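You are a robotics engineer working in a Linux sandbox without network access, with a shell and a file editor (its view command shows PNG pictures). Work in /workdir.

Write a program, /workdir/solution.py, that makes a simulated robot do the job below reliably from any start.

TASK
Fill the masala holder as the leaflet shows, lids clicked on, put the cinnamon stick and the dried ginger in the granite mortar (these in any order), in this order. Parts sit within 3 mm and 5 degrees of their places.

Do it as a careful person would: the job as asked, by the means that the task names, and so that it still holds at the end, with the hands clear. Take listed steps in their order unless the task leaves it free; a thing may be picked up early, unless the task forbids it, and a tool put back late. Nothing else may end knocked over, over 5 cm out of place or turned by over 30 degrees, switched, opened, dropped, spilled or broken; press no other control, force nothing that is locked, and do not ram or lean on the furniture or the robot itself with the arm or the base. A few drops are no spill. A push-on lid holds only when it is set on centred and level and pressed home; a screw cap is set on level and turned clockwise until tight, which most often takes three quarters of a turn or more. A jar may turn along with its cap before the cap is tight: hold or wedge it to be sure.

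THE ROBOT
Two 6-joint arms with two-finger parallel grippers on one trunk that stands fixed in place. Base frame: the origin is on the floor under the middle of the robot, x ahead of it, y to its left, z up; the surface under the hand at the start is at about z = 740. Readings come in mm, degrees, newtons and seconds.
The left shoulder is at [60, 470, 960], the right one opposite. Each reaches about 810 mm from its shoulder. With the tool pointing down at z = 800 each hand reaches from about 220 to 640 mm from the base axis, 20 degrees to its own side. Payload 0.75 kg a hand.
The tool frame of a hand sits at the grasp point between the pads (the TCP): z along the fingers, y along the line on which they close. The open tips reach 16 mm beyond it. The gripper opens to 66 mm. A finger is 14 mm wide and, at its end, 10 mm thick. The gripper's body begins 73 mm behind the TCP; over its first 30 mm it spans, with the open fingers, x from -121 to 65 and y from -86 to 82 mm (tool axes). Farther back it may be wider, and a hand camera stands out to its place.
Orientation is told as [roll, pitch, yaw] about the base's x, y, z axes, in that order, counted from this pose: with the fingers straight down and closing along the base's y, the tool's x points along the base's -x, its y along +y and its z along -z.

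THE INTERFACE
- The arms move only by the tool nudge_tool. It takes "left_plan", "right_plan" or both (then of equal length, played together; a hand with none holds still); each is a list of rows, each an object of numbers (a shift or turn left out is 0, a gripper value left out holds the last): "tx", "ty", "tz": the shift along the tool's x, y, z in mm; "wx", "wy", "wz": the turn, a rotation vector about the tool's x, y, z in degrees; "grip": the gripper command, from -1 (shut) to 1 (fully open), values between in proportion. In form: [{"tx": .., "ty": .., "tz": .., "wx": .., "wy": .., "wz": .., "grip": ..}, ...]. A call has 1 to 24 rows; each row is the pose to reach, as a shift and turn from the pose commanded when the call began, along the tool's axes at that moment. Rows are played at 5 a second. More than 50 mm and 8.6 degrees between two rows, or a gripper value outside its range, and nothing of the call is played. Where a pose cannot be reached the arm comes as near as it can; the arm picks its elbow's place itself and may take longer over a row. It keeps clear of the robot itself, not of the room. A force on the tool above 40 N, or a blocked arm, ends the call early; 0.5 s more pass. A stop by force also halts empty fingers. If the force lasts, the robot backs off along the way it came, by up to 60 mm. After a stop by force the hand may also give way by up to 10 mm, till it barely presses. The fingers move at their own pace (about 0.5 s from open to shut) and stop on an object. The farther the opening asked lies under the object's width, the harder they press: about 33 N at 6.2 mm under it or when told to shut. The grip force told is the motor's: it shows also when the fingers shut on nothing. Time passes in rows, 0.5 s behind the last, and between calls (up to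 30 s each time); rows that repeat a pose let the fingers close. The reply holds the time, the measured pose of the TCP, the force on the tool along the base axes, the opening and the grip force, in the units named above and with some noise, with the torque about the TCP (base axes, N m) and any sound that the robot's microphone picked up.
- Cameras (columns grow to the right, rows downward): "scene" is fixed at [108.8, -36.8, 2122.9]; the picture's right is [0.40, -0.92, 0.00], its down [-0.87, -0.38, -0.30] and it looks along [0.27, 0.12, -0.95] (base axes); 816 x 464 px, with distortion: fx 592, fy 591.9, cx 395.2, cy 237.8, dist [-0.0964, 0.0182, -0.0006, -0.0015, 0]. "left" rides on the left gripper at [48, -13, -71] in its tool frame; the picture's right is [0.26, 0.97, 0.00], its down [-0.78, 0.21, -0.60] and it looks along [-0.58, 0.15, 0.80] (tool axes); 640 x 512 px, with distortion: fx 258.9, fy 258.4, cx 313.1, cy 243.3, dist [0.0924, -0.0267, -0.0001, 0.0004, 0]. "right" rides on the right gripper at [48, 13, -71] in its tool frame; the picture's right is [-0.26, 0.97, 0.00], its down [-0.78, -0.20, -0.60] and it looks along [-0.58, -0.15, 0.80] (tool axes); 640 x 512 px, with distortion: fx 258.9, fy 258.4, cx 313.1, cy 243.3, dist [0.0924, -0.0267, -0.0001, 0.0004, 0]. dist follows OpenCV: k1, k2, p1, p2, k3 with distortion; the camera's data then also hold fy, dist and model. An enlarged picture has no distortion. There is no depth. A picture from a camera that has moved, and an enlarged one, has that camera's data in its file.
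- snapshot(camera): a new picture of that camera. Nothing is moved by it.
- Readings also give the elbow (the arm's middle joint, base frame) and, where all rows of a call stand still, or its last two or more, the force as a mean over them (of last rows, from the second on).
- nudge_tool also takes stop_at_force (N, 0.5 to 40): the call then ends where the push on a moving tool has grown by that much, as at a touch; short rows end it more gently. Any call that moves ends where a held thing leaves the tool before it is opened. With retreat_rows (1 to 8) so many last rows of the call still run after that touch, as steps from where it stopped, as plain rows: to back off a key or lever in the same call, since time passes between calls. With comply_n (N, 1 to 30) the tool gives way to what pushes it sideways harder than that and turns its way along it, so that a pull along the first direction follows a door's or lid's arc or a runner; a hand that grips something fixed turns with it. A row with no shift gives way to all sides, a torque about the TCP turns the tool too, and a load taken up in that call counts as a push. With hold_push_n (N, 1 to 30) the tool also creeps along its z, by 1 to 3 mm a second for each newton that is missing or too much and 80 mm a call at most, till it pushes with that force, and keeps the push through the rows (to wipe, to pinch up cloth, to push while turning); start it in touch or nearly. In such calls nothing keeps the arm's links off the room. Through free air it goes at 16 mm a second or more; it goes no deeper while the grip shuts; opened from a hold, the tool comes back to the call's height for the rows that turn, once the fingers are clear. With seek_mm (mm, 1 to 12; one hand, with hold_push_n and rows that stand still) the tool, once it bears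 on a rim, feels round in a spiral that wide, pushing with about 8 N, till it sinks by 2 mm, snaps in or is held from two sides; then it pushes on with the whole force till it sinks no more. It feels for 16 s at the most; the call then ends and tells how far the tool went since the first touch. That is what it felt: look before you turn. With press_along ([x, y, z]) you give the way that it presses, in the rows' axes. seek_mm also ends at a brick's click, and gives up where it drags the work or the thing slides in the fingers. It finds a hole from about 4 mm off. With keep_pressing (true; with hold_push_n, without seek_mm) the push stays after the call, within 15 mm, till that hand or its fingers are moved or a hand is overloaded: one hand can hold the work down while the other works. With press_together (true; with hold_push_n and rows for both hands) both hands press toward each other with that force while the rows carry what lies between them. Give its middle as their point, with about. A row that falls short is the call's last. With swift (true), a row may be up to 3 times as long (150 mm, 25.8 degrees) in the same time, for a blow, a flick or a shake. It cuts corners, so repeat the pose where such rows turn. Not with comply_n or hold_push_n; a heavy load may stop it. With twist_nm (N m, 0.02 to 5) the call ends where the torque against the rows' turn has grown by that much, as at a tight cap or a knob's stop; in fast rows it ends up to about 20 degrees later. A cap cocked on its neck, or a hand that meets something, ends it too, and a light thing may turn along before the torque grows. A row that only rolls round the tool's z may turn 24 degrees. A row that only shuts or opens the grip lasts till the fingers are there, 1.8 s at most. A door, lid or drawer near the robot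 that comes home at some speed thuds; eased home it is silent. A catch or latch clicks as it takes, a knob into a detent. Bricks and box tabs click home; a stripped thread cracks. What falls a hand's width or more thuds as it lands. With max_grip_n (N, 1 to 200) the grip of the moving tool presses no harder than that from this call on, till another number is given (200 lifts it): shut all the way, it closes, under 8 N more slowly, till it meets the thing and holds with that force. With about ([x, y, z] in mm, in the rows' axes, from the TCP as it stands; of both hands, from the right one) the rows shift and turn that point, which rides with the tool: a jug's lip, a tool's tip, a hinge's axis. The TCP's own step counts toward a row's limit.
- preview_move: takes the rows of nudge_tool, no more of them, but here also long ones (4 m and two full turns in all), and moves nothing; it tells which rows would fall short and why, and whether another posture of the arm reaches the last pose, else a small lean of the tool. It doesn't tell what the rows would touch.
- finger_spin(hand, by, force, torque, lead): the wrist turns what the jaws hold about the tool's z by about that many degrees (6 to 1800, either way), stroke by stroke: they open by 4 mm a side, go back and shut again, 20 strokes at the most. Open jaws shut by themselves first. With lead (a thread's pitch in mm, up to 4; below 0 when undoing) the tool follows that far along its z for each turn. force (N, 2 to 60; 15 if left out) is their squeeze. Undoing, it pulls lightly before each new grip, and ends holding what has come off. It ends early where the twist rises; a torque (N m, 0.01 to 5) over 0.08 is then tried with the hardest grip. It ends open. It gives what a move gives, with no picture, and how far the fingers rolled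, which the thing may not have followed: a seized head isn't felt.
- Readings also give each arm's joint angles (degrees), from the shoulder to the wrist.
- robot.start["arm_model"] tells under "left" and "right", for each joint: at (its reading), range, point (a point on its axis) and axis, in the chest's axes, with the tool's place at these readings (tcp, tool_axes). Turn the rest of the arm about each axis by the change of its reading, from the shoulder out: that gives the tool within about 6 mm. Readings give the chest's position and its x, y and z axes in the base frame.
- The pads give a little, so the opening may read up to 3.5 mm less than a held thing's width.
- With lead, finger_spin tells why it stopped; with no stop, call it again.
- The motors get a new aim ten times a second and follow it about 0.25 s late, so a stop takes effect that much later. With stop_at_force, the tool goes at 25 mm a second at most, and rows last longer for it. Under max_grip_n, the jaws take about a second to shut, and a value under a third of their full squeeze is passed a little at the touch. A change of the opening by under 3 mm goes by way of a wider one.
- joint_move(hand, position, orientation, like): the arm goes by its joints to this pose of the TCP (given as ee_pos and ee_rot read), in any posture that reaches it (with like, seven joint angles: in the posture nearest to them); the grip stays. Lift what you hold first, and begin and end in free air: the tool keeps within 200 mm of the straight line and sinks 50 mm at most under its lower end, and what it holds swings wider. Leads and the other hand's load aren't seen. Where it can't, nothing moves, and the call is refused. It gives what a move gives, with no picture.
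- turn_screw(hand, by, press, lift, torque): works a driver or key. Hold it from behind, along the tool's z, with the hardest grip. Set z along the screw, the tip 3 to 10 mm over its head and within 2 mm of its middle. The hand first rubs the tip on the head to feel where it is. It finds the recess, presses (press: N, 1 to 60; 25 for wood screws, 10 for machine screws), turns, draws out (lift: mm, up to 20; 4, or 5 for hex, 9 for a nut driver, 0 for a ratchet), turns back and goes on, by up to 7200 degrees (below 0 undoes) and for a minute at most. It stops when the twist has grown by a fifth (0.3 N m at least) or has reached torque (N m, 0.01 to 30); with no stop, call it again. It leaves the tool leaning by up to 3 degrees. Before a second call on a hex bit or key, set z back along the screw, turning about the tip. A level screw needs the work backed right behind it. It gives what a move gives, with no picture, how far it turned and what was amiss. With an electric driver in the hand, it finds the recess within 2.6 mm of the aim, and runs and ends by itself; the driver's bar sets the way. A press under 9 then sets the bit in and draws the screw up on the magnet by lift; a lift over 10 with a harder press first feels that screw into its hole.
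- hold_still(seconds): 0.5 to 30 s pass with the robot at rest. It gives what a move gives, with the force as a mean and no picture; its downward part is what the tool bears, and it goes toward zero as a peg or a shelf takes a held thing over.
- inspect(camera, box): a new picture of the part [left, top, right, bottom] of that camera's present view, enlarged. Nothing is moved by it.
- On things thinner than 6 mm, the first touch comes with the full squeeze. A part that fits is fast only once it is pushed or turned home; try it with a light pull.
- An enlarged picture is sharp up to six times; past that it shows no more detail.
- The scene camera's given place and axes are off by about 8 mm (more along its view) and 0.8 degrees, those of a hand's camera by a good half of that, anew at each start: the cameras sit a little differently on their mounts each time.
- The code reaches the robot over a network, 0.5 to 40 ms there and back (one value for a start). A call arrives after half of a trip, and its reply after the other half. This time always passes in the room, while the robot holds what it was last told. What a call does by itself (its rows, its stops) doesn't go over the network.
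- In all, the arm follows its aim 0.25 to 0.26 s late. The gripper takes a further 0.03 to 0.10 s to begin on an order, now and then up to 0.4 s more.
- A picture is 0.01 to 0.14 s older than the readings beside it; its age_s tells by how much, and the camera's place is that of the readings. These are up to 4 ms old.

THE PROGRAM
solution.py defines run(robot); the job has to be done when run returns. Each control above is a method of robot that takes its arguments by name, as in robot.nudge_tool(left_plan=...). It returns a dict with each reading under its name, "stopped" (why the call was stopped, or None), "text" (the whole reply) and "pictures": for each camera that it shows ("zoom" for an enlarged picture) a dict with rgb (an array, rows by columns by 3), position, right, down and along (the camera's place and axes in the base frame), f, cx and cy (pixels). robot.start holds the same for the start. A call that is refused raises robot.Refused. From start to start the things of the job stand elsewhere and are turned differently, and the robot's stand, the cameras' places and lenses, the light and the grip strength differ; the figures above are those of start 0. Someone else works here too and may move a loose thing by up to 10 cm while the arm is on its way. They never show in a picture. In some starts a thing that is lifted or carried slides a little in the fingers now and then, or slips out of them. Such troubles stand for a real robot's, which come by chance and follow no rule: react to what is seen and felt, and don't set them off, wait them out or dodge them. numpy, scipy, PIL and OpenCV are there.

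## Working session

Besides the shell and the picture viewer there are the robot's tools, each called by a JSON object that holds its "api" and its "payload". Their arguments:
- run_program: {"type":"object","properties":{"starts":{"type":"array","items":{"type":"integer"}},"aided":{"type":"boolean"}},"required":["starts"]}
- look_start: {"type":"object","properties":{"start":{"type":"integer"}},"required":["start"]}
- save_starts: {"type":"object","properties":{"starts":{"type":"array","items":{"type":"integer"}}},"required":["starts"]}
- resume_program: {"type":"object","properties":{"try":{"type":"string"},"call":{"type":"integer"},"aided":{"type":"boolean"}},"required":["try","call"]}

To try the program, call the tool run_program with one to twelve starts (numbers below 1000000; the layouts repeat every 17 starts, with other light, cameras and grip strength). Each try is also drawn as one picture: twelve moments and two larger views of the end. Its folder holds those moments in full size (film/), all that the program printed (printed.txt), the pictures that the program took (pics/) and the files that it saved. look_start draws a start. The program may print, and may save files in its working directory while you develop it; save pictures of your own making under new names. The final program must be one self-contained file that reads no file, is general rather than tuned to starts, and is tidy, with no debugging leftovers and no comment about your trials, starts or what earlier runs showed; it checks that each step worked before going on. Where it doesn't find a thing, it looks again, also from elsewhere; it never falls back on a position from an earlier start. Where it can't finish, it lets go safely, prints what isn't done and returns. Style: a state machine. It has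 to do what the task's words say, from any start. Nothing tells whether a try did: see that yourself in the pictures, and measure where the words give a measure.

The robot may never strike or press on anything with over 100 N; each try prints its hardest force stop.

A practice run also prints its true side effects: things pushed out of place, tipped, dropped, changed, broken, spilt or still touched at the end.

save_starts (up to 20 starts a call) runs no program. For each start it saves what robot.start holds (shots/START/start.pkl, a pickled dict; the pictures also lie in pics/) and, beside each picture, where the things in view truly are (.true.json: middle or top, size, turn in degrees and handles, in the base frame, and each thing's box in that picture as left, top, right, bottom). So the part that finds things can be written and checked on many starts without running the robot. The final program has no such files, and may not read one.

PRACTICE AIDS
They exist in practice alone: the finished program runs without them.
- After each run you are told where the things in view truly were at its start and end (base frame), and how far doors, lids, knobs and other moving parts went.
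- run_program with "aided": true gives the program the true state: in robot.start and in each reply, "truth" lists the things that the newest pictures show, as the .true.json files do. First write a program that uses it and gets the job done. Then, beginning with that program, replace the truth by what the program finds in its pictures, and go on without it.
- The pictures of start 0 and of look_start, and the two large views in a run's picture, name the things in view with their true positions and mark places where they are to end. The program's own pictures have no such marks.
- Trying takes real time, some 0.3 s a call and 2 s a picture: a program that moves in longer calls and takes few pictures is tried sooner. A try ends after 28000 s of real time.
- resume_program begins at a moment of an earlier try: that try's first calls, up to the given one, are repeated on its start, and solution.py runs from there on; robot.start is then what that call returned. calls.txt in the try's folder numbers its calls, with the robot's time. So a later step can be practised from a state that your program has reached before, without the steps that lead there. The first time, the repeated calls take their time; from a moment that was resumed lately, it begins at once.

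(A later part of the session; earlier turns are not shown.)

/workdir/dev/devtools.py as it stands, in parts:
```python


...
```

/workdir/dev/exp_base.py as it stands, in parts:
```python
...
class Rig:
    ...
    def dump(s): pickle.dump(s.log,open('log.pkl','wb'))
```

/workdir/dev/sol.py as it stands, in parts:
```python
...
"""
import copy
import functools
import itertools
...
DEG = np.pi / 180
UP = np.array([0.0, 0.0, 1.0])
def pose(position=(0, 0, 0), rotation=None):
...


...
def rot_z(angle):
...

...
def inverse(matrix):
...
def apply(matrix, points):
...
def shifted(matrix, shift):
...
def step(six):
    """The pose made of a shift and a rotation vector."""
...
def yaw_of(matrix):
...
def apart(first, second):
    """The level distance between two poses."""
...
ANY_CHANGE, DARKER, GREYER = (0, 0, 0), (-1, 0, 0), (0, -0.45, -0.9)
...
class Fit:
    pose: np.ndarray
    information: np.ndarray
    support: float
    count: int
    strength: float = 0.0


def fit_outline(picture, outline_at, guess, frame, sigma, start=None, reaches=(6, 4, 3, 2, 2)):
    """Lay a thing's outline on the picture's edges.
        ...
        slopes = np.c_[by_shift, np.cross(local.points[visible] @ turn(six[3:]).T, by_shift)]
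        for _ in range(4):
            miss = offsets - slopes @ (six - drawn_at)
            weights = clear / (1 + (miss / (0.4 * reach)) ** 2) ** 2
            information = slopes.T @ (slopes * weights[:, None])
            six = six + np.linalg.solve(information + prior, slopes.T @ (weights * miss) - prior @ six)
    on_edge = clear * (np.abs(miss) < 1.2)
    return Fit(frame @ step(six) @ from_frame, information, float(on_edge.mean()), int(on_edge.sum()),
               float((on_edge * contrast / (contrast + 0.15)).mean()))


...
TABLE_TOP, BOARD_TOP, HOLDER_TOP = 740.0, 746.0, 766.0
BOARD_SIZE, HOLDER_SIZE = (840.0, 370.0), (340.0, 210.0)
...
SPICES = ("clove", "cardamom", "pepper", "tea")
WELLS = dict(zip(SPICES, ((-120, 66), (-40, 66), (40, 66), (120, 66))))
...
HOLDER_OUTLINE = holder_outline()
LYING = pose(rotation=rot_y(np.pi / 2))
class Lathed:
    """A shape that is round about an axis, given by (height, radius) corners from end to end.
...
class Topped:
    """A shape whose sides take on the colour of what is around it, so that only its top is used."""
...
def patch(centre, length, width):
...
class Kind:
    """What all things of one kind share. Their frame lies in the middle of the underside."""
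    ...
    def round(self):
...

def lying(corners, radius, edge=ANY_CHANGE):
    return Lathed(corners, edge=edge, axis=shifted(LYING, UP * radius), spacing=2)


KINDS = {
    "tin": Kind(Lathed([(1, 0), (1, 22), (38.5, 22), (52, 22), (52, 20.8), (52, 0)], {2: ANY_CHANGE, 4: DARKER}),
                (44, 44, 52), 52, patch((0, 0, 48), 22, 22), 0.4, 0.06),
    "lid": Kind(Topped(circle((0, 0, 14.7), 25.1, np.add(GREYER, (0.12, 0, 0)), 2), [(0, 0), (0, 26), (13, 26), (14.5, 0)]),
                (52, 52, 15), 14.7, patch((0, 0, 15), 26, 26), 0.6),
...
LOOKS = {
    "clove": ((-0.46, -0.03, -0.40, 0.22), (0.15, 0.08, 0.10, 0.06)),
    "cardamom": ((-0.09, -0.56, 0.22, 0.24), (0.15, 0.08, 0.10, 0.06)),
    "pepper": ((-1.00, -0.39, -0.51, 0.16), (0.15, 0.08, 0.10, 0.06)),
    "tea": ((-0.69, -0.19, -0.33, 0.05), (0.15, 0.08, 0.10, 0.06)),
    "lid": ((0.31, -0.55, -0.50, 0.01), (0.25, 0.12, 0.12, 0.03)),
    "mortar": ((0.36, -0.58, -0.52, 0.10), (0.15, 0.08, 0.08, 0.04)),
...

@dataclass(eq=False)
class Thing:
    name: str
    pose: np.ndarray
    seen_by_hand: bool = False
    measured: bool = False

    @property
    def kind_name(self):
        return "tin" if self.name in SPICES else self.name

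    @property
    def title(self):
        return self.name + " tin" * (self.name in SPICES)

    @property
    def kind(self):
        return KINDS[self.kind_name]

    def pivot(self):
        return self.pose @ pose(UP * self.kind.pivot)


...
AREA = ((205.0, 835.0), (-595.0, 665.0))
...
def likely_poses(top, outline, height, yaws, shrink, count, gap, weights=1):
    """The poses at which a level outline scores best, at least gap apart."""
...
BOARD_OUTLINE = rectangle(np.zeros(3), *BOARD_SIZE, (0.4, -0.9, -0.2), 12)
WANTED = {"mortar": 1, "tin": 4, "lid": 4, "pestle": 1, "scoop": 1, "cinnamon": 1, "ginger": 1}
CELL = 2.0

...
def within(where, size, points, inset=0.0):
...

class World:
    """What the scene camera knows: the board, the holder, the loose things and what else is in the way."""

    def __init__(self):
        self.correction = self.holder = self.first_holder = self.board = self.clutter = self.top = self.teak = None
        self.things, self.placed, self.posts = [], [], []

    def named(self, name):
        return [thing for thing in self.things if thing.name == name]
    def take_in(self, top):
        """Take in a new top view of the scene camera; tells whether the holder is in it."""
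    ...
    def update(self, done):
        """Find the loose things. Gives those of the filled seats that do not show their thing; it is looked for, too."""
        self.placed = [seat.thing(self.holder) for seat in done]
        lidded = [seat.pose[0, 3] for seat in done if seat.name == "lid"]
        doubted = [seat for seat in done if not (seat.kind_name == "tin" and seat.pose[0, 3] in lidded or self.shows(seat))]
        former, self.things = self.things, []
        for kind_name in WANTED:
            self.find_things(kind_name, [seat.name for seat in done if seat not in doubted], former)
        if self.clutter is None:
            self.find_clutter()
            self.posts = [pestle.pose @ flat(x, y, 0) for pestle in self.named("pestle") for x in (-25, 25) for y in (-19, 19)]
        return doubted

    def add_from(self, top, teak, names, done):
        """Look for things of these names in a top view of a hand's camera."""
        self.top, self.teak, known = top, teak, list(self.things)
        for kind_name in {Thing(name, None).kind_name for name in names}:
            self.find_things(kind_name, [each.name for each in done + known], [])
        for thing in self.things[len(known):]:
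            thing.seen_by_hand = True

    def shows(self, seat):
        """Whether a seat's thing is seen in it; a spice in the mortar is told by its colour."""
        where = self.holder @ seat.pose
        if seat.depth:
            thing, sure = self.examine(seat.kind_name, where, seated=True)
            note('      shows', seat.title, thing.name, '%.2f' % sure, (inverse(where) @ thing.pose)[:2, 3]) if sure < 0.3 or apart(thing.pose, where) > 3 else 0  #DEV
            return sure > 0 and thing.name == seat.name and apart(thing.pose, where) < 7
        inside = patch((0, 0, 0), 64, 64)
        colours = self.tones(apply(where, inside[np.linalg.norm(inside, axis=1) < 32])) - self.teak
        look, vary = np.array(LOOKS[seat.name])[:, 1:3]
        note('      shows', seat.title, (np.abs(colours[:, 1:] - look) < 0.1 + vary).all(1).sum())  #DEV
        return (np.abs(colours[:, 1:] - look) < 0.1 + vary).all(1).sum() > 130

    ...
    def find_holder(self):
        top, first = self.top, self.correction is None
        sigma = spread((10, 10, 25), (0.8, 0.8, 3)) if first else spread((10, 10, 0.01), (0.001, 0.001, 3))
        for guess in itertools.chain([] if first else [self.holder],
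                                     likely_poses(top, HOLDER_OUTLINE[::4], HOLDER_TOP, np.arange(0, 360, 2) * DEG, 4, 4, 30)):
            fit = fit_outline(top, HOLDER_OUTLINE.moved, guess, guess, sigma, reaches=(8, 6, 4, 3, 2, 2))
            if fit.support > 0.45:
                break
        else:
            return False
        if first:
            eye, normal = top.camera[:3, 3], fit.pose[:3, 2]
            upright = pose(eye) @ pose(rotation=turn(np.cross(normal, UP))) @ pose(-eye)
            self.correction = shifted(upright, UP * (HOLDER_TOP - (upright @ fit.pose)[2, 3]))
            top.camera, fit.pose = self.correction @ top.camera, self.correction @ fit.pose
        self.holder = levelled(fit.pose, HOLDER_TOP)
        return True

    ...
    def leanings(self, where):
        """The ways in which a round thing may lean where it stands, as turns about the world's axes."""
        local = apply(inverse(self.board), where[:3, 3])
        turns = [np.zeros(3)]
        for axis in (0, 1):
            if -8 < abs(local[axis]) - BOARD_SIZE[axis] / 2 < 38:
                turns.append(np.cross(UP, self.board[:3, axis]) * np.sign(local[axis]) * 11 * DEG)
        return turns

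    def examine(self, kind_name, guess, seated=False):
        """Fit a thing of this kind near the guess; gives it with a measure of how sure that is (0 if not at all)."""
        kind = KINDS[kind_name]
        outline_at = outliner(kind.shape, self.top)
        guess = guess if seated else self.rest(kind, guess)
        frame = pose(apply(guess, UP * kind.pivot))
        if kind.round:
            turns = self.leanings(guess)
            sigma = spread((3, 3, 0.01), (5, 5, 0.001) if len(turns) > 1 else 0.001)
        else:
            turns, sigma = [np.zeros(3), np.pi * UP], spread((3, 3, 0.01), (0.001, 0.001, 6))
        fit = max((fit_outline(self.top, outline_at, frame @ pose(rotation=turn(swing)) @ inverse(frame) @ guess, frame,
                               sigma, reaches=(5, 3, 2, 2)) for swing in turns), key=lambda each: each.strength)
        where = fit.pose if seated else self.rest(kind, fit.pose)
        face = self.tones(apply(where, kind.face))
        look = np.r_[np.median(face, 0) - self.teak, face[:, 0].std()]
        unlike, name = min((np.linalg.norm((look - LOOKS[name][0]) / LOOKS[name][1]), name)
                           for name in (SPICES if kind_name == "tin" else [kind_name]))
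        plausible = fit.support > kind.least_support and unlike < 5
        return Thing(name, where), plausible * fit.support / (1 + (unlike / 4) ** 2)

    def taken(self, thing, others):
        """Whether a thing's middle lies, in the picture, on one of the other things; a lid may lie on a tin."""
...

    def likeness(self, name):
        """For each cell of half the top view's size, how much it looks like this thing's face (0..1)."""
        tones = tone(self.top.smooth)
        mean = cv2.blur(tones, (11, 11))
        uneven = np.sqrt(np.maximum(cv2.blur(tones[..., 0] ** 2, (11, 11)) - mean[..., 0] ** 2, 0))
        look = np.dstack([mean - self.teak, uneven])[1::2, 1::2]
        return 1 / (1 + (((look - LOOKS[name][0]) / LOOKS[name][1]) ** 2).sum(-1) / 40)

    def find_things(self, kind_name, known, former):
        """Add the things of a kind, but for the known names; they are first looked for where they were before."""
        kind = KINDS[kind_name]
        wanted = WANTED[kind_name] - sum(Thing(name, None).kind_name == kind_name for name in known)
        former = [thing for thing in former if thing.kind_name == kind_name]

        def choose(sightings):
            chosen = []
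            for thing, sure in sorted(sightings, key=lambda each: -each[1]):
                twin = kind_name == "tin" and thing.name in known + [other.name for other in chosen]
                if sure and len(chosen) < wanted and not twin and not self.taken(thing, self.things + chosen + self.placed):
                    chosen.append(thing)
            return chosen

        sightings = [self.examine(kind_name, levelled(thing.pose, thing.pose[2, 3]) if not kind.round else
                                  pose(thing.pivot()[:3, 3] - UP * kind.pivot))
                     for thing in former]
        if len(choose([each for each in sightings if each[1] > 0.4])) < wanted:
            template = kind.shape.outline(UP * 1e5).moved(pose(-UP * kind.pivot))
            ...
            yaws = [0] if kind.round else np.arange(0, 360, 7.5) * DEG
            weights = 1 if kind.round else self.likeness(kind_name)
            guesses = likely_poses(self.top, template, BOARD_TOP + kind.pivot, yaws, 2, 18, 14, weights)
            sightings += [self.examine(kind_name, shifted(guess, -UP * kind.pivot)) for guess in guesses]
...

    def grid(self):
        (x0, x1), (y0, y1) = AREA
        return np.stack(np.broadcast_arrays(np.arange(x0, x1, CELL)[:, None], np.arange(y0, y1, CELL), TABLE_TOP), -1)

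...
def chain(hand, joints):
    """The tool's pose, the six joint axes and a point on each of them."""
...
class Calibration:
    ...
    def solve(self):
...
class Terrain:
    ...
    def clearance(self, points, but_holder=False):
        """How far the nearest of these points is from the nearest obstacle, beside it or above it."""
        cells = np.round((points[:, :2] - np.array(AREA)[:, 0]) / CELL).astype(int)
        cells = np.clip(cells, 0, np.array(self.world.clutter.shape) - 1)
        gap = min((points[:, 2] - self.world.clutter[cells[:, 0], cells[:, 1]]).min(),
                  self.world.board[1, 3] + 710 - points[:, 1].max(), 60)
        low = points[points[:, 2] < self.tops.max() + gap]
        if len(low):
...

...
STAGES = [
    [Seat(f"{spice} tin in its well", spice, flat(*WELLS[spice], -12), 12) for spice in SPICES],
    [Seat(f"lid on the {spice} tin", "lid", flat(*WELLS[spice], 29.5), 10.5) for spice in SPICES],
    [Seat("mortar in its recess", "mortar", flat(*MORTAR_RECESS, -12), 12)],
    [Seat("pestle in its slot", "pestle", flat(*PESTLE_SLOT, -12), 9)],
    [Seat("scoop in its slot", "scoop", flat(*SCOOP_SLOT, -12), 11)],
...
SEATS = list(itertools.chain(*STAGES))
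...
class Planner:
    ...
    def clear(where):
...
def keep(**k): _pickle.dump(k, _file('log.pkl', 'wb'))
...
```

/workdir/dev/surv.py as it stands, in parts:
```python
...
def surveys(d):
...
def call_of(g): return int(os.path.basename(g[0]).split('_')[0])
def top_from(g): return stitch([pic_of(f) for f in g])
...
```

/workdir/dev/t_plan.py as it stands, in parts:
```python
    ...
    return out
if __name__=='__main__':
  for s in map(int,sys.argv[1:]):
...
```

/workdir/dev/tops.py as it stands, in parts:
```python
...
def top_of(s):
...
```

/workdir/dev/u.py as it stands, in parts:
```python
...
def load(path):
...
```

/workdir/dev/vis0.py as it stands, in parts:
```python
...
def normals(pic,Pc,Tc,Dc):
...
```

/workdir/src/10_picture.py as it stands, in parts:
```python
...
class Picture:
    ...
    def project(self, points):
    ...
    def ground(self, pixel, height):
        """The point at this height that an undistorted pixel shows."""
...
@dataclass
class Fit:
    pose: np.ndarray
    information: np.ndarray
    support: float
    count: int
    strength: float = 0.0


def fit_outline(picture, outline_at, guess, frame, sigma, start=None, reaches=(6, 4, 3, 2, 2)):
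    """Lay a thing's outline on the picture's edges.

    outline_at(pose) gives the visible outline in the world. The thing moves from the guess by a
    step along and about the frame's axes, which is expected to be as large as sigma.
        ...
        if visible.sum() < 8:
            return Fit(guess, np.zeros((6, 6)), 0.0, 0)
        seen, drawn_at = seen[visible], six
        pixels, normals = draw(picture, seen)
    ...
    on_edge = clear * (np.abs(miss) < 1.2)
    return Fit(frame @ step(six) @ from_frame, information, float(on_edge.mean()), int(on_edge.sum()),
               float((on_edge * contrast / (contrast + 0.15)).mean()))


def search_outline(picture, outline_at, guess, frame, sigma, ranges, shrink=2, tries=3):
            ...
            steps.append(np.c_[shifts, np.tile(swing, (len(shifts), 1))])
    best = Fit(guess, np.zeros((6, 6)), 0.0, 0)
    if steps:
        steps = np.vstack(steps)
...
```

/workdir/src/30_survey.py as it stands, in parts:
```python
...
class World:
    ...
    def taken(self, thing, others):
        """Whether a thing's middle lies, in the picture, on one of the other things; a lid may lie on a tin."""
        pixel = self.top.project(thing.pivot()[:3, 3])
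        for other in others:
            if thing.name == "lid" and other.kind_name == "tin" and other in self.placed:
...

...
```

```bash
cd /workdir && cp -r src /tmp/src_016 && python - <<'EOF'
def sub(p,*pairs):
    s=open(p).read()
    for a,b in pairs:
        assert s.count(a)==1,(p,s.count(a),a)
        s=s.replace(a,b)
    open(p,'w').write(s)

sub('src/20_things.py',
('''    "lid": Kind(Topped(''','''    "fallen": Kind(lying([(-25, 0), (-25, 22), (12.5, 22), (26, 22), (26, 0)], 22, marks={2: ANY_CHANGE}),
                   (52, 44, 44), 22, patch((-7, 0, 42), 26, 16), 0.5, 0.06),
    "lid": Kind(Topped('''),
('''def lying(corners, radius, edge=ANY_CHANGE):
    return Lathed(corners, edge=edge, axis=shifted(LYING, UP * radius), spacing=2)
''','''def lying(corners, radius, edge=ANY_CHANGE, marks=None):
    return Lathed(corners, marks, edge, shifted(LYING, UP * radius), 2)
'''),
('''KINDS = {
''','''# A tin that lies on its side is a kind of its own, with its mouth toward +x.
RIGHTED = pose(26 * UP) @ inverse(shifted(LYING, 22 * UP))
KINDS = {
'''),
('''    "lid": ((0.31''','''    "fallen clove": ((-0.3, 1.15, -0.1, 0.2), (0.3, 0.2, 0.2, 0.2)),
    "fallen cardamom": ((-0.25, -1.15, 0.7, 0.2), (0.3, 0.2, 0.2, 0.2)),
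    "fallen pepper": ((-0.2, -1.15, -1.35, 0.2), (0.3, 0.2, 0.2, 0.2)),
    "fallen tea": ((0.2, -0.05, 1.6, 0.2), (0.3, 0.2, 0.25, 0.2)),
    "lid": ((0.31'''),
('''    seen_by_hand: bool = False
    measured: bool = False

    @property
    def kind_name(self):
        return "tin" if self.name in SPICES else self.name
''','''    fallen: bool = False
    seen_by_hand: bool = False
    measured: bool = False

    @property
    def kind_name(self):
        return "fallen" if self.fallen else "tin" if self.name in SPICES else self.name
'''),
('''@dataclass(eq=False)
class Thing:''','''def look_of(kind_name, name):
    return np.array(LOOKS["fallen " * (kind_name == "fallen") + name])


@dataclass(eq=False)
class Thing:'''))

sub('src/10_picture.py',
('''    strength: float = 0.0

''','''    strength: float = 0.0
    visible: int = 0

'''),
('''               float((on_edge * contrast / (contrast + 0.15)).mean()))''','''               float((on_edge * contrast / (contrast + 0.15)).mean()), len(on_edge))'''))

sub('src/00_geometry.py',('import copy\n','import collections\nimport copy\n'))

sub('src/30_survey.py',
('''WANTED = {"mortar": 1, "tin": 4, "lid": 4, "pestle": 1, "scoop": 1, "cinnamon": 1, "ginger": 1}
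''','''NAMES = {"mortar": ["mortar"], "tin": SPICES, "fallen": SPICES, "lid": ["lid"] * 4, "pestle": ["pestle"],
         "scoop": ["scoop"], "cinnamon": ["cinnamon"], "ginger": ["ginger"]}
'''),
('''        for kind_name in WANTED:
            self.find_things(kind_name, [seat.name for seat in done if seat not in doubted], former)
''','''        for kind_name in NAMES:
            self.find_things(kind_name, [seat for seat in done if seat not in doubted], former)
'''),
('''    def add_from(self, top, teak, names, done):
        """Look for things of these names in a top view of a hand's camera."""
        self.top, self.teak, known = top, teak, list(self.things)
        for kind_name in {Thing(name, None).kind_name for name in names}:
            self.find_things(kind_name, [each.name for each in done + known], [])
        for thing in self.things[len(known):]:
''','''    def add_from(self, top, teak, done):
        """Look for the missing things in a top view of a hand's camera."""
        self.top, self.teak, known = top, teak, len(self.things)
        for kind_name in NAMES:
            self.find_things(kind_name, done, [])
        for thing in self.things[known:]:
'''),
('''        look, vary = np.array(LOOKS[seat.name])[:, 1:3]
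''','''        look, vary = look_of(seat.name, seat.name)[:, 1:3]
'''),
('''        for guess in itertools.chain([] if first else [self.holder],
                                     likely_poses(top, HOLDER_OUTLINE[::4], HOLDER_TOP, np.arange(0, 360, 2) * DEG, 4, 4, 30)):
            fit = fit_outline(top, HOLDER_OUTLINE.moved, guess, guess, sigma, reaches=(8, 6, 4, 3, 2, 2))
            if fit.support > 0.45:
                break
        else:
            return False
''','''        for swing in (180,) if first else (10, 180):
            yaws = np.arange(-swing, swing + 1, 2) * DEG + (0 if first else yaw_of(self.holder))
            guesses = [self.holder] * (not first) + list(likely_poses(top, HOLDER_OUTLINE[::4], HOLDER_TOP, yaws, 4, 3, 6))
            fit = max((fit_outline(top, HOLDER_OUTLINE.moved, guess, guess, sigma, reaches=(8, 6, 4, 3, 2, 2))
                       for guess in guesses), key=lambda each: each.strength)
            if fit.support > 0.45:
                break
        else:
            return False
'''),
('''        turns = [np.zeros(3)]
        for axis in (0, 1):
''','''        turns = [np.zeros(3)]
        if within(self.holder, HOLDER_SIZE, where[:3, 3], -30):
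            turns += [rot_z(angle)[:, 0] * 14 * DEG for angle in np.arange(6) * np.pi / 3]
        for axis in (0, 1):
'''),
('''            turns = self.leanings(guess)
''','''            turns = [np.zeros(3)] if seated else self.leanings(guess)
'''),
('''        unlike, name = min((np.linalg.norm((look - LOOKS[name][0]) / LOOKS[name][1]), name)
                           for name in (SPICES if kind_name == "tin" else [kind_name]))
        plausible = fit.support > kind.least_support and unlike < 5
        return Thing(name, where), plausible * fit.support / (1 + (unlike / 4) ** 2)
''','''        unlike, name = min((unlikeness(look, kind_name, name), name) for name in NAMES[kind_name])
        plausible = fit.support > kind.least_support and unlike < 5
        keep(what='examine', name=name, kind=kind_name, seated=seated, support=fit.support, unlike=unlike, look=look, pose=where) if seated else 0  #DEV
        return Thing(name, where, kind_name == "fallen"), plausible * fit.support / (1 + (unlike / 4) ** 2)
'''),
('''    def likeness(self, name):
        """For each cell of half the top view's size, how much it looks like this thing's face (0..1)."""
''','''    def likeness(self, kind_name, names):
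        """For each cell of half the top view's size, how much it looks like the face of one of these (0..1)."""
'''),
('''        return 1 / (1 + (((look - LOOKS[name][0]) / LOOKS[name][1]) ** 2).sum(-1) / 40)
''','''        return 1 / (1 + np.min([unlikeness(look, kind_name, name) for name in names], 0) ** 2 / 40)
'''),
('''    def find_things(self, kind_name, known, former):
        """Add the things of a kind, but for the known names; they are first looked for where they were before."""
        kind = KINDS[kind_name]
        wanted = WANTED[kind_name] - sum(Thing(name, None).kind_name == kind_name for name in known)
        former = [thing for thing in former if thing.kind_name == kind_name]

        def choose(sightings):
            chosen = []
            for thing, sure in sorted(sightings, key=lambda each: -each[1]):
                twin = kind_name == "tin" and thing.name in known + [other.name for other in chosen]
                if sure and len(chosen) < wanted and not twin and not self.taken(thing, self.things + chosen + self.placed):
                    chosen.append(thing)
            return chosen
''','''    def find_things(self, kind_name, done, former):
        """Add the missing things of a kind; they are first looked for where they were before."""
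        kind = KINDS[kind_name]
        wanted = collections.Counter(NAMES[kind_name]) - collections.Counter(each.name for each in done + self.things)
        former = [thing for thing in former if thing.kind_name == kind_name and thing.name in wanted]

        def choose(sightings):
            chosen = []
            for thing, sure in sorted(sightings, key=lambda each: -each[1]):
                if (sure and sum(other.name == thing.name for other in chosen) < wanted[thing.name]
                        and not self.taken(thing, self.things + chosen + self.placed) and not self.cluttered(thing.pose)):
                    chosen.append(thing)
            return chosen
'''),
('''        if len(choose([each for each in sightings if each[1] > 0.4])) < wanted:''',
 '''        if len(choose([each for each in sightings if each[1] > 0.4])) < sum(wanted.values()):'''),
('''self.likeness(kind_name)
''','''self.likeness(kind_name, wanted)
'''),
('''    def grid(self):
''','''    def clutter_at(self, points):
        cells = np.round((points[:, :2] - np.array(AREA)[:, 0]) / CELL).astype(int)
        return self.clutter[tuple(np.clip(cells, 0, np.array(self.clutter.shape) - 1).T)]

    def cluttered(self, where):
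        return self.clutter is not None and self.clutter_at(where[None, :3, 3])[0] > 0

    def grid(self):
'''),
('''class World:''','''def unlikeness(look, kind_name, name):
    usual, vary = look_of(kind_name, name)
    return np.linalg.norm((look - usual) / vary, axis=-1)


class World:'''))

sub('src/50_plan.py',
('''        cells = np.round((points[:, :2] - np.array(AREA)[:, 0]) / CELL).astype(int)
        cells = np.clip(cells, 0, np.array(self.world.clutter.shape) - 1)
        gap = min((points[:, 2] - self.world.clutter[cells[:, 0], cells[:, 1]]).min(),
                  self.world.board[1, 3] + 710 - points[:, 1].max(), 60)
''','''        gap = min((points[:, 2] - self.world.clutter_at(points)).min(), self.world.board[1, 3] + 710 - points[:, 1].max(), 60)
'''))
EOF
python -V; cat > /tmp/t5.py <<'EOF'
"""false positives: ask for things that are all accounted for; seated looks"""
import sys,time
from surv import *
import sol
recs=[]
sol.keep=lambda **k: recs.append(k)
sol.note=lambda *a: None
for r in sys.argv[1:]:
    G=surveys('runs/'+r); w=World(); top=top_from(G[0]); w.take_in(top); w.update([])
    print(r,len(G),' '.join('%s(%.0f,%.0f)'%(t.name[:3],*t.pose[:2,3]) for t in w.things))
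    for g in [G[0],G[len(G)//3],G[2*len(G)//3],G[-1]]:
        t0=time.time(); w.take_in(top_from(g)); t1=time.time()
        done=[]
        for seat in SEATS:
            recs.clear()
            ok=w.shows(seat)
            if recs and recs[0]['support']>0.3 and not ok and seat.kind_name not in('tin','lid'): print('    seated? ',seat.title,'%.2f %.1f'%(recs[0]['support'],recs[0]['unlike']),recs[0]['look'].round(2))
            if ok or (seat.name=='scoop' and recs[0]['support']>0.45): done.append(seat)
        for seat in list(done):
            if seat.name=='lid': done+=[s for s in STAGES[0] if s.pose[0,3]==seat.pose[0,3] and s not in done]
        w.update(done); t2=time.time()
        line='  %d done %d loose %d  (%.1fs %.1fs) extra:'%(call_of(g),len(done),len(w.things),t1-t0,t2-t1)
        real=list(w.things)
        for k in NAMES:
            seen=[]
            ex=w.examine
            def spy(*a,**kw):
                o=ex(*a,**kw); seen.append(o); return o
            w.examine=spy; w.things=[]; w.find_things(k,[],[]); del w.examine
            fp=[(s,t) for t,s in seen if s>0 and not w.taken(t,real+w.placed) and not w.cluttered(t.pose) and not any(apart(t.pose,o.pose)<10 for o in w.placed)]
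            if fp:
                s,t=max(fp,key=lambda e:e[0]); line+=' %s/%s %.2f(%.0f,%.0f)'%(k,t.name,s,*t.pose[:2,3])
        w.things=real
        print(line,[ (t.name,t.pose[:3,3].round(),round(yaw_of(t.pose)/DEG)) for t in real if t.fallen])
EOF
./py /tmp/t5.py 016_start3 016_start8 016_start11 & ./py /tmp/t5.py 016_start1 016_start10 016_start13 > /tmp/o2.txt; wait; cat /tmp/o2.txt
```

```text
Python 3.13.15
016_start3 17 mor(467,-336) pep(362,387) clo(371,235) tea(353,156) car(330,70) lid(723,261) lid(677,87) lid(560,254) lid(521,443) pes(560,-266) sco(319,-285) cin(382,311) gin(306,274)
    seated?  pestle in its slot 0.55 6.7 [-0.25 -0.24 -0.36  0.03]
  9 done 0 loose 13  (0.6s 0.3s) extra: tin/tea 0.51(550,-110) scoop/scoop 0.47(302,-237) cinnamon/cinnamon 0.52(589,134) ginger/ginger 0.35(394,-33) []
    seated?  pestle in its slot 0.56 6.7 [-0.19 -0.23 -0.34  0.03]
  226 done 1 loose 12  (0.7s 3.0s) extra: tin/tea 0.41(550,-102) lid/lid 0.39(551,-107) scoop/scoop 0.48(302,-237) cinnamon/cinnamon 0.54(589,134) ginger/ginger 0.37(392,-84) [('pepper', array([538., -12., 766.]), -44)]
    seated?  pestle in its slot 0.63 6.6 [-0.25 -0.24 -0.36  0.04]
  399 done 3 loose 10  (0.5s 1.9s) extra: tin/tea 0.32(582,-52) scoop/scoop 0.47(302,-237) cinnamon/cinnamon 0.48(621,-32) ginger/ginger 0.46(647,-128) [('pepper', array([627., -79., 766.]), 98)]
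    seated?  pestle in its slot 0.62 6.6 [-0.25 -0.24 -0.36  0.04]
  540 done 3 loose 10  (0.6s 1.2s) extra: tin/tea 0.33(582,-51) scoop/scoop 0.45(302,-237) cinnamon/cinnamon 0.48(621,-32) ginger/ginger 0.46(647,-128) [('pepper', array([627., -79., 766.]), 98)]
016_start8 20 mor(471,-336) pep(435,386) tea(688,79) car(538,460) clo(317,130) lid(511,292) lid(488,192) lid(654,333) lid(661,192) pes(577,-323) sco(351,-224) cin(376,194) gin(361,-64)
    seated?  pestle in its slot 0.56 5.8 [-0.37 -0.25 -0.39  0.12]
  9 done 1 loose 12  (0.5s 0.4s) extra: tin/tea 0.50(558,87) scoop/scoop 0.39(371,-270) cinnamon/cinnamon 0.92(376,194) ginger/ginger 0.34(406,-84) []
    seated?  pestle in its slot 0.52 5.6 [-0.36 -0.25 -0.39  0.14]
  237 done 4 loose 9  (0.6s 1.0s) extra: tin/tea 0.44(552,-150) pestle/pestle 0.19(426,-110) scoop/scoop 0.38(371,-270) cinnamon/cinnamon 0.90(376,194) ginger/ginger 0.34(406,-143) []
    seated?  pestle in its slot 0.52 5.6 [-0.34 -0.25 -0.38  0.13]
  454 done 8 loose 5  (0.6s 0.9s) extra: scoop/scoop 0.38(371,-270) cinnamon/cinnamon 0.90(376,194) ginger/ginger 0.35(404,-145) []
    seated?  scoop in its slot 0.43 0.8 [ 0.4  -0.21  0.1   0.08]
  643 done 12 loose 1  (0.5s 1.0s) extra: ginger/ginger 0.36(404,-143) []
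016_start11 34 mor(317,-267) tea(650,153) pep(515,232) clo(415,270) car(338,216) lid(643,56) lid(409,425) lid(588,247) lid(553,422) pes(555,-286) sco(608,-292) cin(306,-4) gin(629,-83)
    seated?  pestle in its slot 0.69 5.7 [-0.44 -0.3  -0.51  0.11]
  9 done 1 loose 12  (0.6s 0.3s) extra: tin/tea 0.61(551,46) pestle/pestle 0.23(409,-72) cinnamon/cinnamon 0.95(306,-4) ginger/ginger 0.37(763,163) []
    seated?  pestle in its slot 0.68 5.7 [-0.39 -0.29 -0.48  0.09]
  400 done 7 loose 6  (0.7s 1.4s) extra: pestle/pestle 0.23(408,-71) scoop/scoop 0.31(611,-242) cinnamon/cinnamon 0.96(306,-4) ginger/ginger 0.38(529,-119) []
    seated?  scoop in its slot 0.32 5.1 [-0.21 -0.33 -0.43  0.08]
  1404 done 10 loose 3  (0.5s 1.6s) extra: cinnamon/cinnamon 0.42(809,-124) ginger/ginger 0.37(411,-34) []
  1569 done 12 loose 0  (0.5s 1.0s) extra: ginger/ginger 0.42(413,-47) []Traceback (most recent call last):
  File "/tmp/t5.py", line 9, in <module>
    G=surveys('runs/'+r); w=World(); top=top_from(G[0]); w.take_in(top); w.update([])
                            ^^^^^
NameError: name 'World' is not defined
```

```bash
cd /workdir && cat dev/tops.py | head -40; cat > dev/build.py <<'EOF'
"""build.py [extra.py] -> dev/sol.py (with dev lines); with an argument also writes solution.py; 'final' strips the dev lines"""
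import glob,sys,os
src=''.join(open(f).read() for f in sorted(glob.glob('/workdir/src/*.py')))
dev=open('/workdir/dev/devtools.py').read()
tmp='/workdir/dev/sol.%d'%os.getpid()
with open(tmp,'w') as f: f.write(src+dev)
os.replace(tmp,'/workdir/dev/sol.py')
if __name__=='__main__':
    if sys.argv[1]=='final':
        out=''.join(l for l in src.splitlines(True) if not l.rstrip().endswith('#DEV'))
    elif sys.argv[1]=='dev': out=src+dev
    else: out=src+dev+open(sys.argv[1]).read()
    compile(out,'solution.py','exec'); open('/workdir/solution.py','w').write(out); print(len(out.splitlines()),'lines')
EOF
sed -i 's/pose=where) if seated else 0  #DEV/pose=where) if seated or SPY else 0  #DEV/' src/30_survey.py; echo "SPY = False" >> dev/devtools.py
cat > /tmp/t6.py <<'EOF'
import sys,time,pickle
from surv import *
import sol, tops
recs=[]
sol.keep=lambda **k: recs.append(k)
sol.note=lambda *a: None
sol.SPY=True
out=[]
def harvest(w,tag):
    real=list(w.things); recs.clear()
    for k in NAMES:
        w.things=[]; w.find_things(k,[],[])
    w.things=real
    for e in recs:
        if e['support']<0.25 or e['unlike']>7: continue
        t=Thing(e['name'],e['pose'],e['kind']=='fallen')
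        true=any(o.kind_name==t.kind_name and apart(o.pose,t.pose)<4 for o in real)
        if true or not w.taken(t,real+w.placed) and not w.cluttered(t.pose) and not any(apart(t.pose,o.pose)<10 for o in w.placed):
            out.append(dict(e,true=true,tag=tag,on_holder=bool(within(w.holder,HOLDER_SIZE,t.pose[:3,3],-20))))
part=int(sys.argv[1])
for s in range(part,17,2):
    w=World(); w.take_in(tops.top_of(s)); w.update([]); harvest(w,s)
for r in '016_start3 016_start8 016_start11 016_start1 016_start10 016_start13'.split()[part::2]:
    w=World(); w.take_in(top_from(surveys('runs/'+r)[0])); w.update([]); harvest(w,r)
pickle.dump(out,open('/tmp/fp%d.pkl'%part,'wb'))
EOF
./py /tmp/t6.py 0 & ./py /tmp/t6.py 1; wait; cat > /tmp/t7.py <<'EOF'
import pickle,numpy as np
np.set_printoptions(precision=2,suppress=True,linewidth=200)
R=pickle.load(open('/tmp/fp0.pkl','rb'))+pickle.load(open('/tmp/fp1.pkl','rb'))
for key in sorted({(e['kind'],e['name']) for e in R}):
    E=[e for e in R if (e['kind'],e['name'])==key]
    T={}
    for e in E:
        if e['true']:
            k=(e['tag'],*np.round(e['pose'][:2,3]/15))
            if k not in T or e['support']>T[k]['support']: T[k]=e
    T=list(T.values()); F=[e for e in E if not e['true'] and e['unlike']<5]
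    sure=lambda e:e['support']/(1+(e['unlike']/4)**2)
    if T: print(key,len(T),'true sure',np.percentile([sure(e) for e in T],[0,5,50]),'sup',np.percentile([e['support'] for e in T],[0,5,50]),'unl',np.percentile([e['unlike'] for e in T],[50,95,100]),'\n     look',np.mean([e['look'] for e in T],0),np.std([e['look'] for e in T],0))
    for oh in (True,False):
        G=sorted([e for e in F if e['on_holder']==oh],key=sure)[::-1]
        if G: print('     false',key[1],'holder' if oh else 'other',len(G),' '.join('%.2f/%.1f'%(e['support'],e['unlike']) for e in G[:6]),G[0]['look'])
EOF
./py /tmp/t7.py
```

```text
import build
from data import *
from sol import *
np.set_printoptions(precision=2,suppress=True,linewidth=170)
def true_fix(cam,H,T):
    """world correction that puts the fitted holder on the true one"""
    t=T[0]; return flat(t['centre'][0],t['centre'][1],766,t['yaw']*DEG)@inverse(H)
TOPS=pickle.load(open('/tmp/tops.pkl','rb'))
def top_of(s):
    rgb,f,c,cam,H,T=TOPS[s]; return Picture(rgb,f,c,true_fix(cam,H,T)@cam),T
def rectify(pic,F,w,h,k,rgb=None):
    xs=np.arange(-w,w,1/k); ys=-np.arange(-h,h,1/k); X=np.stack(np.broadcast_arrays(xs[None,:],ys[:,None],0.),-1)
    uv=pic.project(apply(F,X)).astype(np.float32); return cv2.remap(pic.rgb,uv[...,0],uv[...,1],cv2.INTER_CUBIC)
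def ticks(im,w,h,k,d=10):
    for x in range(-(w//d)*d,w+1,d):
        for y in range(-(h//d)*d,h+1,d): cv2.circle(im,(int((x+w)*k),int((y+h)*k)),2 if x==0 or y==0 else 1,(0,0,255),-1)
    return im
from exp_base import pose as rpose
KIND={'tin':'tin','lid':'lid','mortar':'mortar','pestle':'pestle','scoop':'scoop','cinnamon':'cinnamon','ginger':'ginger'}
def kind_of(name):
    for k in ('lid','mortar','pestle','scoop','cinnamon','ginger','tin'):
        if k in name: return k
def true_pose(t):
    k=kind_of(t['name']); c=np.array(t['centre'],float)
    if k in('tin','lid','mortar','scoop'): c[2]-=t['size'][2]/2
    return flat(*c,t['yaw']*DEG)
def overlay(pic,outline,w=110,k=2,col=(0,255,0),c=None):
    uv=pic.project(outline.points); c=np.round(uv.mean(0) if c is None else c).astype(int)
    P=np.pad(pic.rgb,((400,400),(400,400),(0,0))); c=np.clip(c,-250,np.array(pic.rgb.shape[1::-1])+250)
    im=cv2.resize(P[c[1]+400-w:c[1]+400+w,c[0]+400-w:c[0]+400+w],None,fx=k,fy=k,interpolation=cv2.INTER_CUBIC)
    for u in uv: cv2.circle(im,tuple(np.round((u-c+w+.5)*k-.5).astype(int)),1 if k>1 else 0,col,-1)
    return imTraceback (most recent call last):
  File "/tmp/t6.py", line 22, in <module>
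    w=World(); w.take_in(tops.top_of(s)); w.update([]); harvest(w,s)
               ~~~~~~~~~^^^^^^^^^^^^^^^^
  File "/workdir/dev/sol.py", line 704, in take_in
    if not self.find_holder():
           ~~~~~~~~~~~~~~~~^^
  File "/workdir/dev/sol.py", line 754, in find_holder
    guesses = [self.holder] * (not first) + list(likely_poses(top, HOLDER_OUTLINE[::4], HOLDER_TOP, yaws, 4, 3, 6))
                                            ~~~~^^^^^^^^^^^^^^^^^^^^^^^^^^^^^^^^^^^^^^^^^^^^^^^^^^^^^^^^^^^^^^^^^^^
  File "/workdir/dev/sol.py", line 655, in likely_poses
    scores, best_yaw = scan(top, outline, height, yaws, shrink)
                       ~~~~^^^^^^^^^^^^^^^^^^^^^^^^^^^^^^^^^^^^
  File "/workdir/dev/sol.py", line 635, in scan
    maps = top.edge_maps(shrink)
           ^^^^^^^^^^^^^
AttributeError: 'tuple' object has no attribute 'edge_maps'
Traceback (most recent call last):
  File "/tmp/t6.py", line 22, in <module>
    w=World(); w.take_in(tops.top_of(s)); w.update([]); harvest(w,s)
               ~~~~~~~~~^^^^^^^^^^^^^^^^
  File "/workdir/dev/sol.py", line 704, in take_in
    if not self.find_holder():
           ~~~~~~~~~~~~~~~~^^
  File "/workdir/dev/sol.py", line 754, in find_holder
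    guesses = [self.holder] * (not first) + list(likely_poses(top, HOLDER_OUTLINE[::4], HOLDER_TOP, yaws, 4, 3, 6))
                                            ~~~~^^^^^^^^^^^^^^^^^^^^^^^^^^^^^^^^^^^^^^^^^^^^^^^^^^^^^^^^^^^^^^^^^^^
  File "/workdir/dev/sol.py", line 655, in likely_poses
    scores, best_yaw = scan(top, outline, height, yaws, shrink)
                       ~~~~^^^^^^^^^^^^^^^^^^^^^^^^^^^^^^^^^^^^
  File "/workdir/dev/sol.py", line 635, in scan
    maps = top.edge_maps(shrink)
           ^^^^^^^^^^^^^
AttributeError: 'tuple' object has no attribute 'edge_maps'
Traceback (most recent call last):
  File "/tmp/t7.py", line 3, in <module>
    R=pickle.load(open('/tmp/fp0.pkl','rb'))+pickle.load(open('/tmp/fp1.pkl','rb'))
                  ~~~~^^^^^^^^^^^^^^^^^^^^^
FileNotFoundError: [Errno 2] No such file or directory: '/tmp/fp0.pkl'
```

```bash
cd /workdir && sed -i 's/tops.top_of(s))/tops.top_of(s)[0])/' /tmp/t6.py; ./py /tmp/t6.py 0 & ./py /tmp/t6.py 1; wait; ./py /tmp/t7.py
```

```text
('cinnamon', 'cinnamon') 23 true sure [0.73 0.8  0.92] sup [0.78 0.84 0.97] unl [0.86 1.48 1.5 ] 
     look [-0.11  0.17  0.04  0.05] [0.08 0.03 0.05 0.01]
     false cinnamon holder 195 0.74/1.8 0.73/1.8 0.73/1.8 0.71/2.0 0.67/1.9 0.74/2.3 [-0.08  0.05  0.05  0.04]
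     false cinnamon other 141 0.79/2.9 0.78/2.9 0.78/2.9 0.73/2.7 0.79/3.3 0.78/3.3 [-0.5   0.09  0.02  0.06]
     false pepper other 4 0.38/0.8 0.39/1.0 0.40/1.4 0.27/0.3 [-0.37 -1.08 -1.28  0.14]
     false tea other 2 0.36/2.1 0.31/1.8 [-0.26 -0.04  1.27  0.09]
('ginger', 'ginger') 23 true sure [0.55 0.64 0.74] sup [0.65 0.73 0.8 ] unl [0.79 1.72 3.  ] 
     look [ 0.37 -0.36  0.04  0.05] [0.08 0.09 0.07 0.01]
     false ginger holder 127 0.52/2.6 0.53/2.6 0.54/2.9 0.54/2.9 0.55/3.0 0.52/2.7 [ 0.18 -0.11 -0.11  0.03]
     false ginger other 63 0.53/2.7 0.59/3.2 0.60/3.3 0.42/2.0 0.57/3.3 0.42/2.1 [ 0.17 -0.32 -0.12  0.12]
('lid', 'lid') 92 true sure [0.63 0.73 0.89] sup [0.76 0.79 1.  ] unl [1.   2.43 3.04] 
     look [ 0.32 -0.52 -0.47  0.01] [0.19 0.06 0.09 0.01]
     false lid holder 8 1.00/4.8 0.96/4.8 0.92/4.9 0.70/4.4 0.78/5.0 0.57/4.0 [-0.34 -0.17 -0.28  0.06]
('mortar', 'mortar') 23 true sure [0.66 0.67 0.85] sup [0.73 0.77 0.88] unl [0.88 1.65 1.82] 
     look [ 0.37 -0.59 -0.53  0.1 ] [0.07 0.04 0.05 0.01]
('pestle', 'pestle') 23 true sure [0.47 0.49 0.61] sup [0.51 0.51 0.64] unl [0.88 1.39 1.44] 
     look [ 0.16 -0.58 -0.51  0.2 ] [0.05 0.04 0.05 0.01]
     false pestle holder 13 0.41/1.5 0.40/1.5 0.38/1.8 0.37/2.1 0.30/1.8 0.29/1.8 [ 0.21 -0.53 -0.49  0.25]
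     false pestle other 15 0.41/2.5 0.39/2.5 0.57/4.2 0.33/2.7 0.40/3.6 0.46/4.3 [ 0.23 -0.49 -0.32  0.19]
('scoop', 'scoop') 23 true sure [0.31 0.63 0.85] sup [0.56 0.74 0.89] unl [0.9  2.02 3.67] 
     look [ 0.36 -0.24  0.02  0.04] [0.08 0.12 0.11 0.01]
     false scoop holder 141 0.36/2.1 0.37/2.2 0.36/2.1 0.36/2.2 0.36/2.1 0.36/2.2 [ 0.14 -0.07 -0.11  0.03]
     false scoop other 81 0.61/1.5 0.60/1.6 0.63/1.9 0.59/2.0 0.66/2.5 0.62/2.3 [ 0.35 -0.39 -0.14  0.03]
('tin', 'cardamom') 23 true sure [0.55 0.55 0.67] sup [0.57 0.59 0.72] unl [1.09 1.68 1.8 ] 
     look [-0.07 -0.56  0.22  0.24] [0.08 0.03 0.06 0.04]
     false cardamom other 3 0.31/2.5 0.27/2.7 0.26/4.4 [-0.15 -0.5  -0.02  0.27]
('tin', 'clove') 23 true sure [0.52 0.56 0.7 ] sup [0.55 0.63 0.72] unl [0.91 1.44 1.59] 
     look [-0.45 -0.03 -0.4   0.22] [0.1  0.04 0.05 0.02]
     false clove holder 8 0.71/3.6 0.53/2.6 0.57/3.1 0.53/2.8 0.56/3.2 0.43/2.2 [-0.34 -0.01 -0.15  0.07]
('tin', 'pepper') 23 true sure [0.51 0.55 0.65] sup [0.56 0.57 0.7 ] unl [0.89 1.25 1.94] 
     look [-0.99 -0.39 -0.52  0.17] [0.07 0.03 0.06 0.03]
('tin', 'tea') 23 true sure [0.49 0.59 0.76] sup [0.61 0.62 0.79] unl [0.79 1.12 3.13] 
     look [-0.67 -0.19 -0.33  0.05] [0.1  0.05 0.05 0.01]
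     false tea holder 84 0.79/1.9 0.78/1.9 0.79/2.0 0.75/1.9 0.73/2.0 0.70/2.0 [-0.42 -0.15 -0.29  0.07]
     false tea other 1 0.44/0.3 [-0.67 -0.18 -0.33  0.03]
```

```bash
cd /workdir && cat > dev/ed.py <<'EOF'
def sub(p,*pairs):
    p='/workdir/src/'+p if '/' not in p else p
    s=open(p).read()
    for a,b in pairs:
        assert s.count(a)==1,(p,s.count(a),a)
        s=s.replace(a,b)
    open(p,'w').write(s)
EOF
cat > /tmp/e.py <<'EOF'
from ed import sub
sub('10_picture.py',
('''class Fit:
    pose: np.ndarray
    information: np.ndarray
    support: float
    count: int
    strength: float = 0.0
    visible: int = 0
''','''class Fit:
    """Of an outline's visible points, count lie on an edge; support is their share, strength weighs it by contrast.

    weakest is the share among the edges of the direction that fits worst: a straight edge alone gives none.
    """
    pose: np.ndarray
    visible: int = 0
    count: int = 0
    support: float = 0.0
    strength: float = 0.0
    weakest: float = 0.0
'''),
('''            return Fit(guess, np.zeros((6, 6)), 0.0, 0)
''','''            return Fit(guess)
'''),
('''    best = Fit(guess, np.zeros((6, 6)), 0.0, 0)
''','''    best = Fit(guess)
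'''),
('''    return Fit(frame @ step(six) @ from_frame, information, float(on_edge.mean()), int(on_edge.sum()),
               float((on_edge * contrast / (contrast + 0.15)).mean()), len(on_edge))
''','''    shares = np.linalg.solve(normals.T @ normals + 1e-6 * np.eye(2), normals.T @ (normals * on_edge[:, None]))
    return Fit(frame @ step(six) @ from_frame, len(on_edge), int(on_edge.sum()), on_edge.mean(),
               (on_edge * contrast / (contrast + 0.15)).mean(), np.linalg.eigvals(shares).real.min())
'''))
sub('30_survey.py',('support=fit.support, unlike','support=fit.support, weakest=fit.weakest, unlike'),
('''        """Whether a thing's middle lies, in the picture, on one of the other things; a lid may lie on a tin."""
        pixel = self.top.project(thing.pivot()[:3, 3])
''','''        """Whether a thing's middle lies, in the picture, on a well's or on another thing; a lid may lie on a tin."""
        pixel = self.top.project(thing.pivot()[:3, 3])
        on_holder = apply(inverse(self.holder), self.top.ground(pixel, HOLDER_TOP))[:2]
        if thing.kind.round and np.linalg.norm(on_holder - list(WELLS.values()), axis=1).min() < 4:
            return True
'''))
EOF
./py /tmp/e.py; ./py /tmp/t6.py 0 & ./py /tmp/t6.py 1; wait; sed -i "s/sure=lambda e:e\['support'\]/sure=lambda e:(e['support']+e['weakest'])\/2/; s/'sup',np.percentile(\[e\['support'\]/'weak',np.percentile([e['weakest']/; s/'%.2f\/%.1f'%(e\['support'\],/'%.2f=%.2f,%.2f\/%.1f'%(sure(e),e['support'],e['weakest'],/; s/,'\\\\n     look.*$/)/; s/G\[:6\]),G\[0\]\['look'\]/G[:4]),G[0]['tag'],G[0]['pose'][:2,3]/" /tmp/t7.py;  ./py /tmp/t7.py
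```

```text
('cinnamon', 'cinnamon') 23 true sure [0.6  0.65 0.91] weak [0.51 0.53 0.93] unl [0.86 1.48 1.5 ]
     false cinnamon holder 195 0.53=0.63,0.61/1.6 0.51=0.58,0.55/1.4 0.49=0.61,0.58/1.8 0.48=0.59,0.57/1.8 9 [540.84 218.84]
     false cinnamon other 141 0.43=0.50,0.47/1.4 0.40=0.53,0.44/1.8 0.39=0.51,0.46/2.0 0.39=0.50,0.46/2.0 11 [516.25 430.69]
     false pepper other 4 0.36=0.39,0.38/1.0 0.36=0.38,0.37/0.8 0.35=0.40,0.38/1.4 0.25=0.27,0.22/0.3 0 [774.45 500.03]
     false tea other 2 0.23=0.36,0.22/2.1 0.23=0.31,0.23/1.8 3 [ 722.39 -368.98]
('ginger', 'ginger') 23 true sure [0.53 0.62 0.7 ] weak [0.58 0.61 0.73] unl [0.79 1.72 3.  ]
     false ginger holder 127 0.23=0.42,0.26/2.8 0.21=0.54,0.10/2.9 0.21=0.52,0.07/2.6 0.21=0.55,0.09/3.0 8 [ 403.66 -190.83]
     false ginger other 63 0.34=0.53,0.46/2.7 0.27=0.39,0.35/2.4 0.27=0.48,0.41/3.2 0.25=0.49,0.28/2.8 016_start11 [762.83 162.76]
('lid', 'lid') 92 true sure [0.6  0.67 0.88] weak [0.6  0.66 1.  ] unl [1.   2.43 3.04]
('mortar', 'mortar') 23 true sure [0.63 0.64 0.82] weak [0.69 0.71 0.83] unl [0.88 1.65 1.82]
('pestle', 'pestle') 23 true sure [0.33 0.34 0.48] weak [0.19 0.2  0.39] unl [0.88 1.39 1.44]
     false pestle holder 13 0.35=0.41,0.38/1.5 0.34=0.40,0.38/1.5 0.27=0.38,0.28/1.8 0.24=0.37,0.24/2.1 10 [493.43  28.61]
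     false pestle other 15 0.26=0.41,0.33/2.5 0.25=0.39,0.29/2.5 0.16=0.57,0.09/4.2 0.15=0.36,0.18/3.6 016_start10 [292.79 382.64]
('scoop', 'scoop') 23 true sure [0.29 0.6  0.8 ] weak [0.49 0.67 0.83] unl [0.9  2.02 3.67]
     false scoop holder 141 0.22=0.30,0.28/2.2 0.22=0.36,0.20/2.2 0.21=0.31,0.24/2.2 0.21=0.36,0.18/2.2 15 [ 345.79 -158.8 ]
     false scoop other 81 0.51=0.61,0.56/1.5 0.50=0.60,0.56/1.6 0.49=0.63,0.58/1.9 0.46=0.59,0.55/2.0 16 [ 588.13 -146.09]
('tin', 'cardamom') 23 true sure [0.49 0.51 0.65] weak [0.45 0.47 0.67] unl [1.09 1.68 1.8 ]
     false cardamom other 3 0.20=0.31,0.25/2.5 0.17=0.27,0.22/2.7 0.11=0.26,0.22/4.4 15 [576.92  85.32]
('tin', 'clove') 23 true sure [0.46 0.53 0.67] weak [0.42 0.57 0.68] unl [0.91 1.44 1.59]
('tin', 'pepper') 23 true sure [0.48 0.51 0.63] weak [0.48 0.48 0.66] unl [0.89 1.25 1.94]
('tin', 'tea') 23 true sure [0.39 0.55 0.75] weak [0.35 0.53 0.77] unl [0.78 1.09 1.12]
     false tea holder 1 0.30=0.44,0.32/2.0 016_start8 [557.86 -75.65]
```

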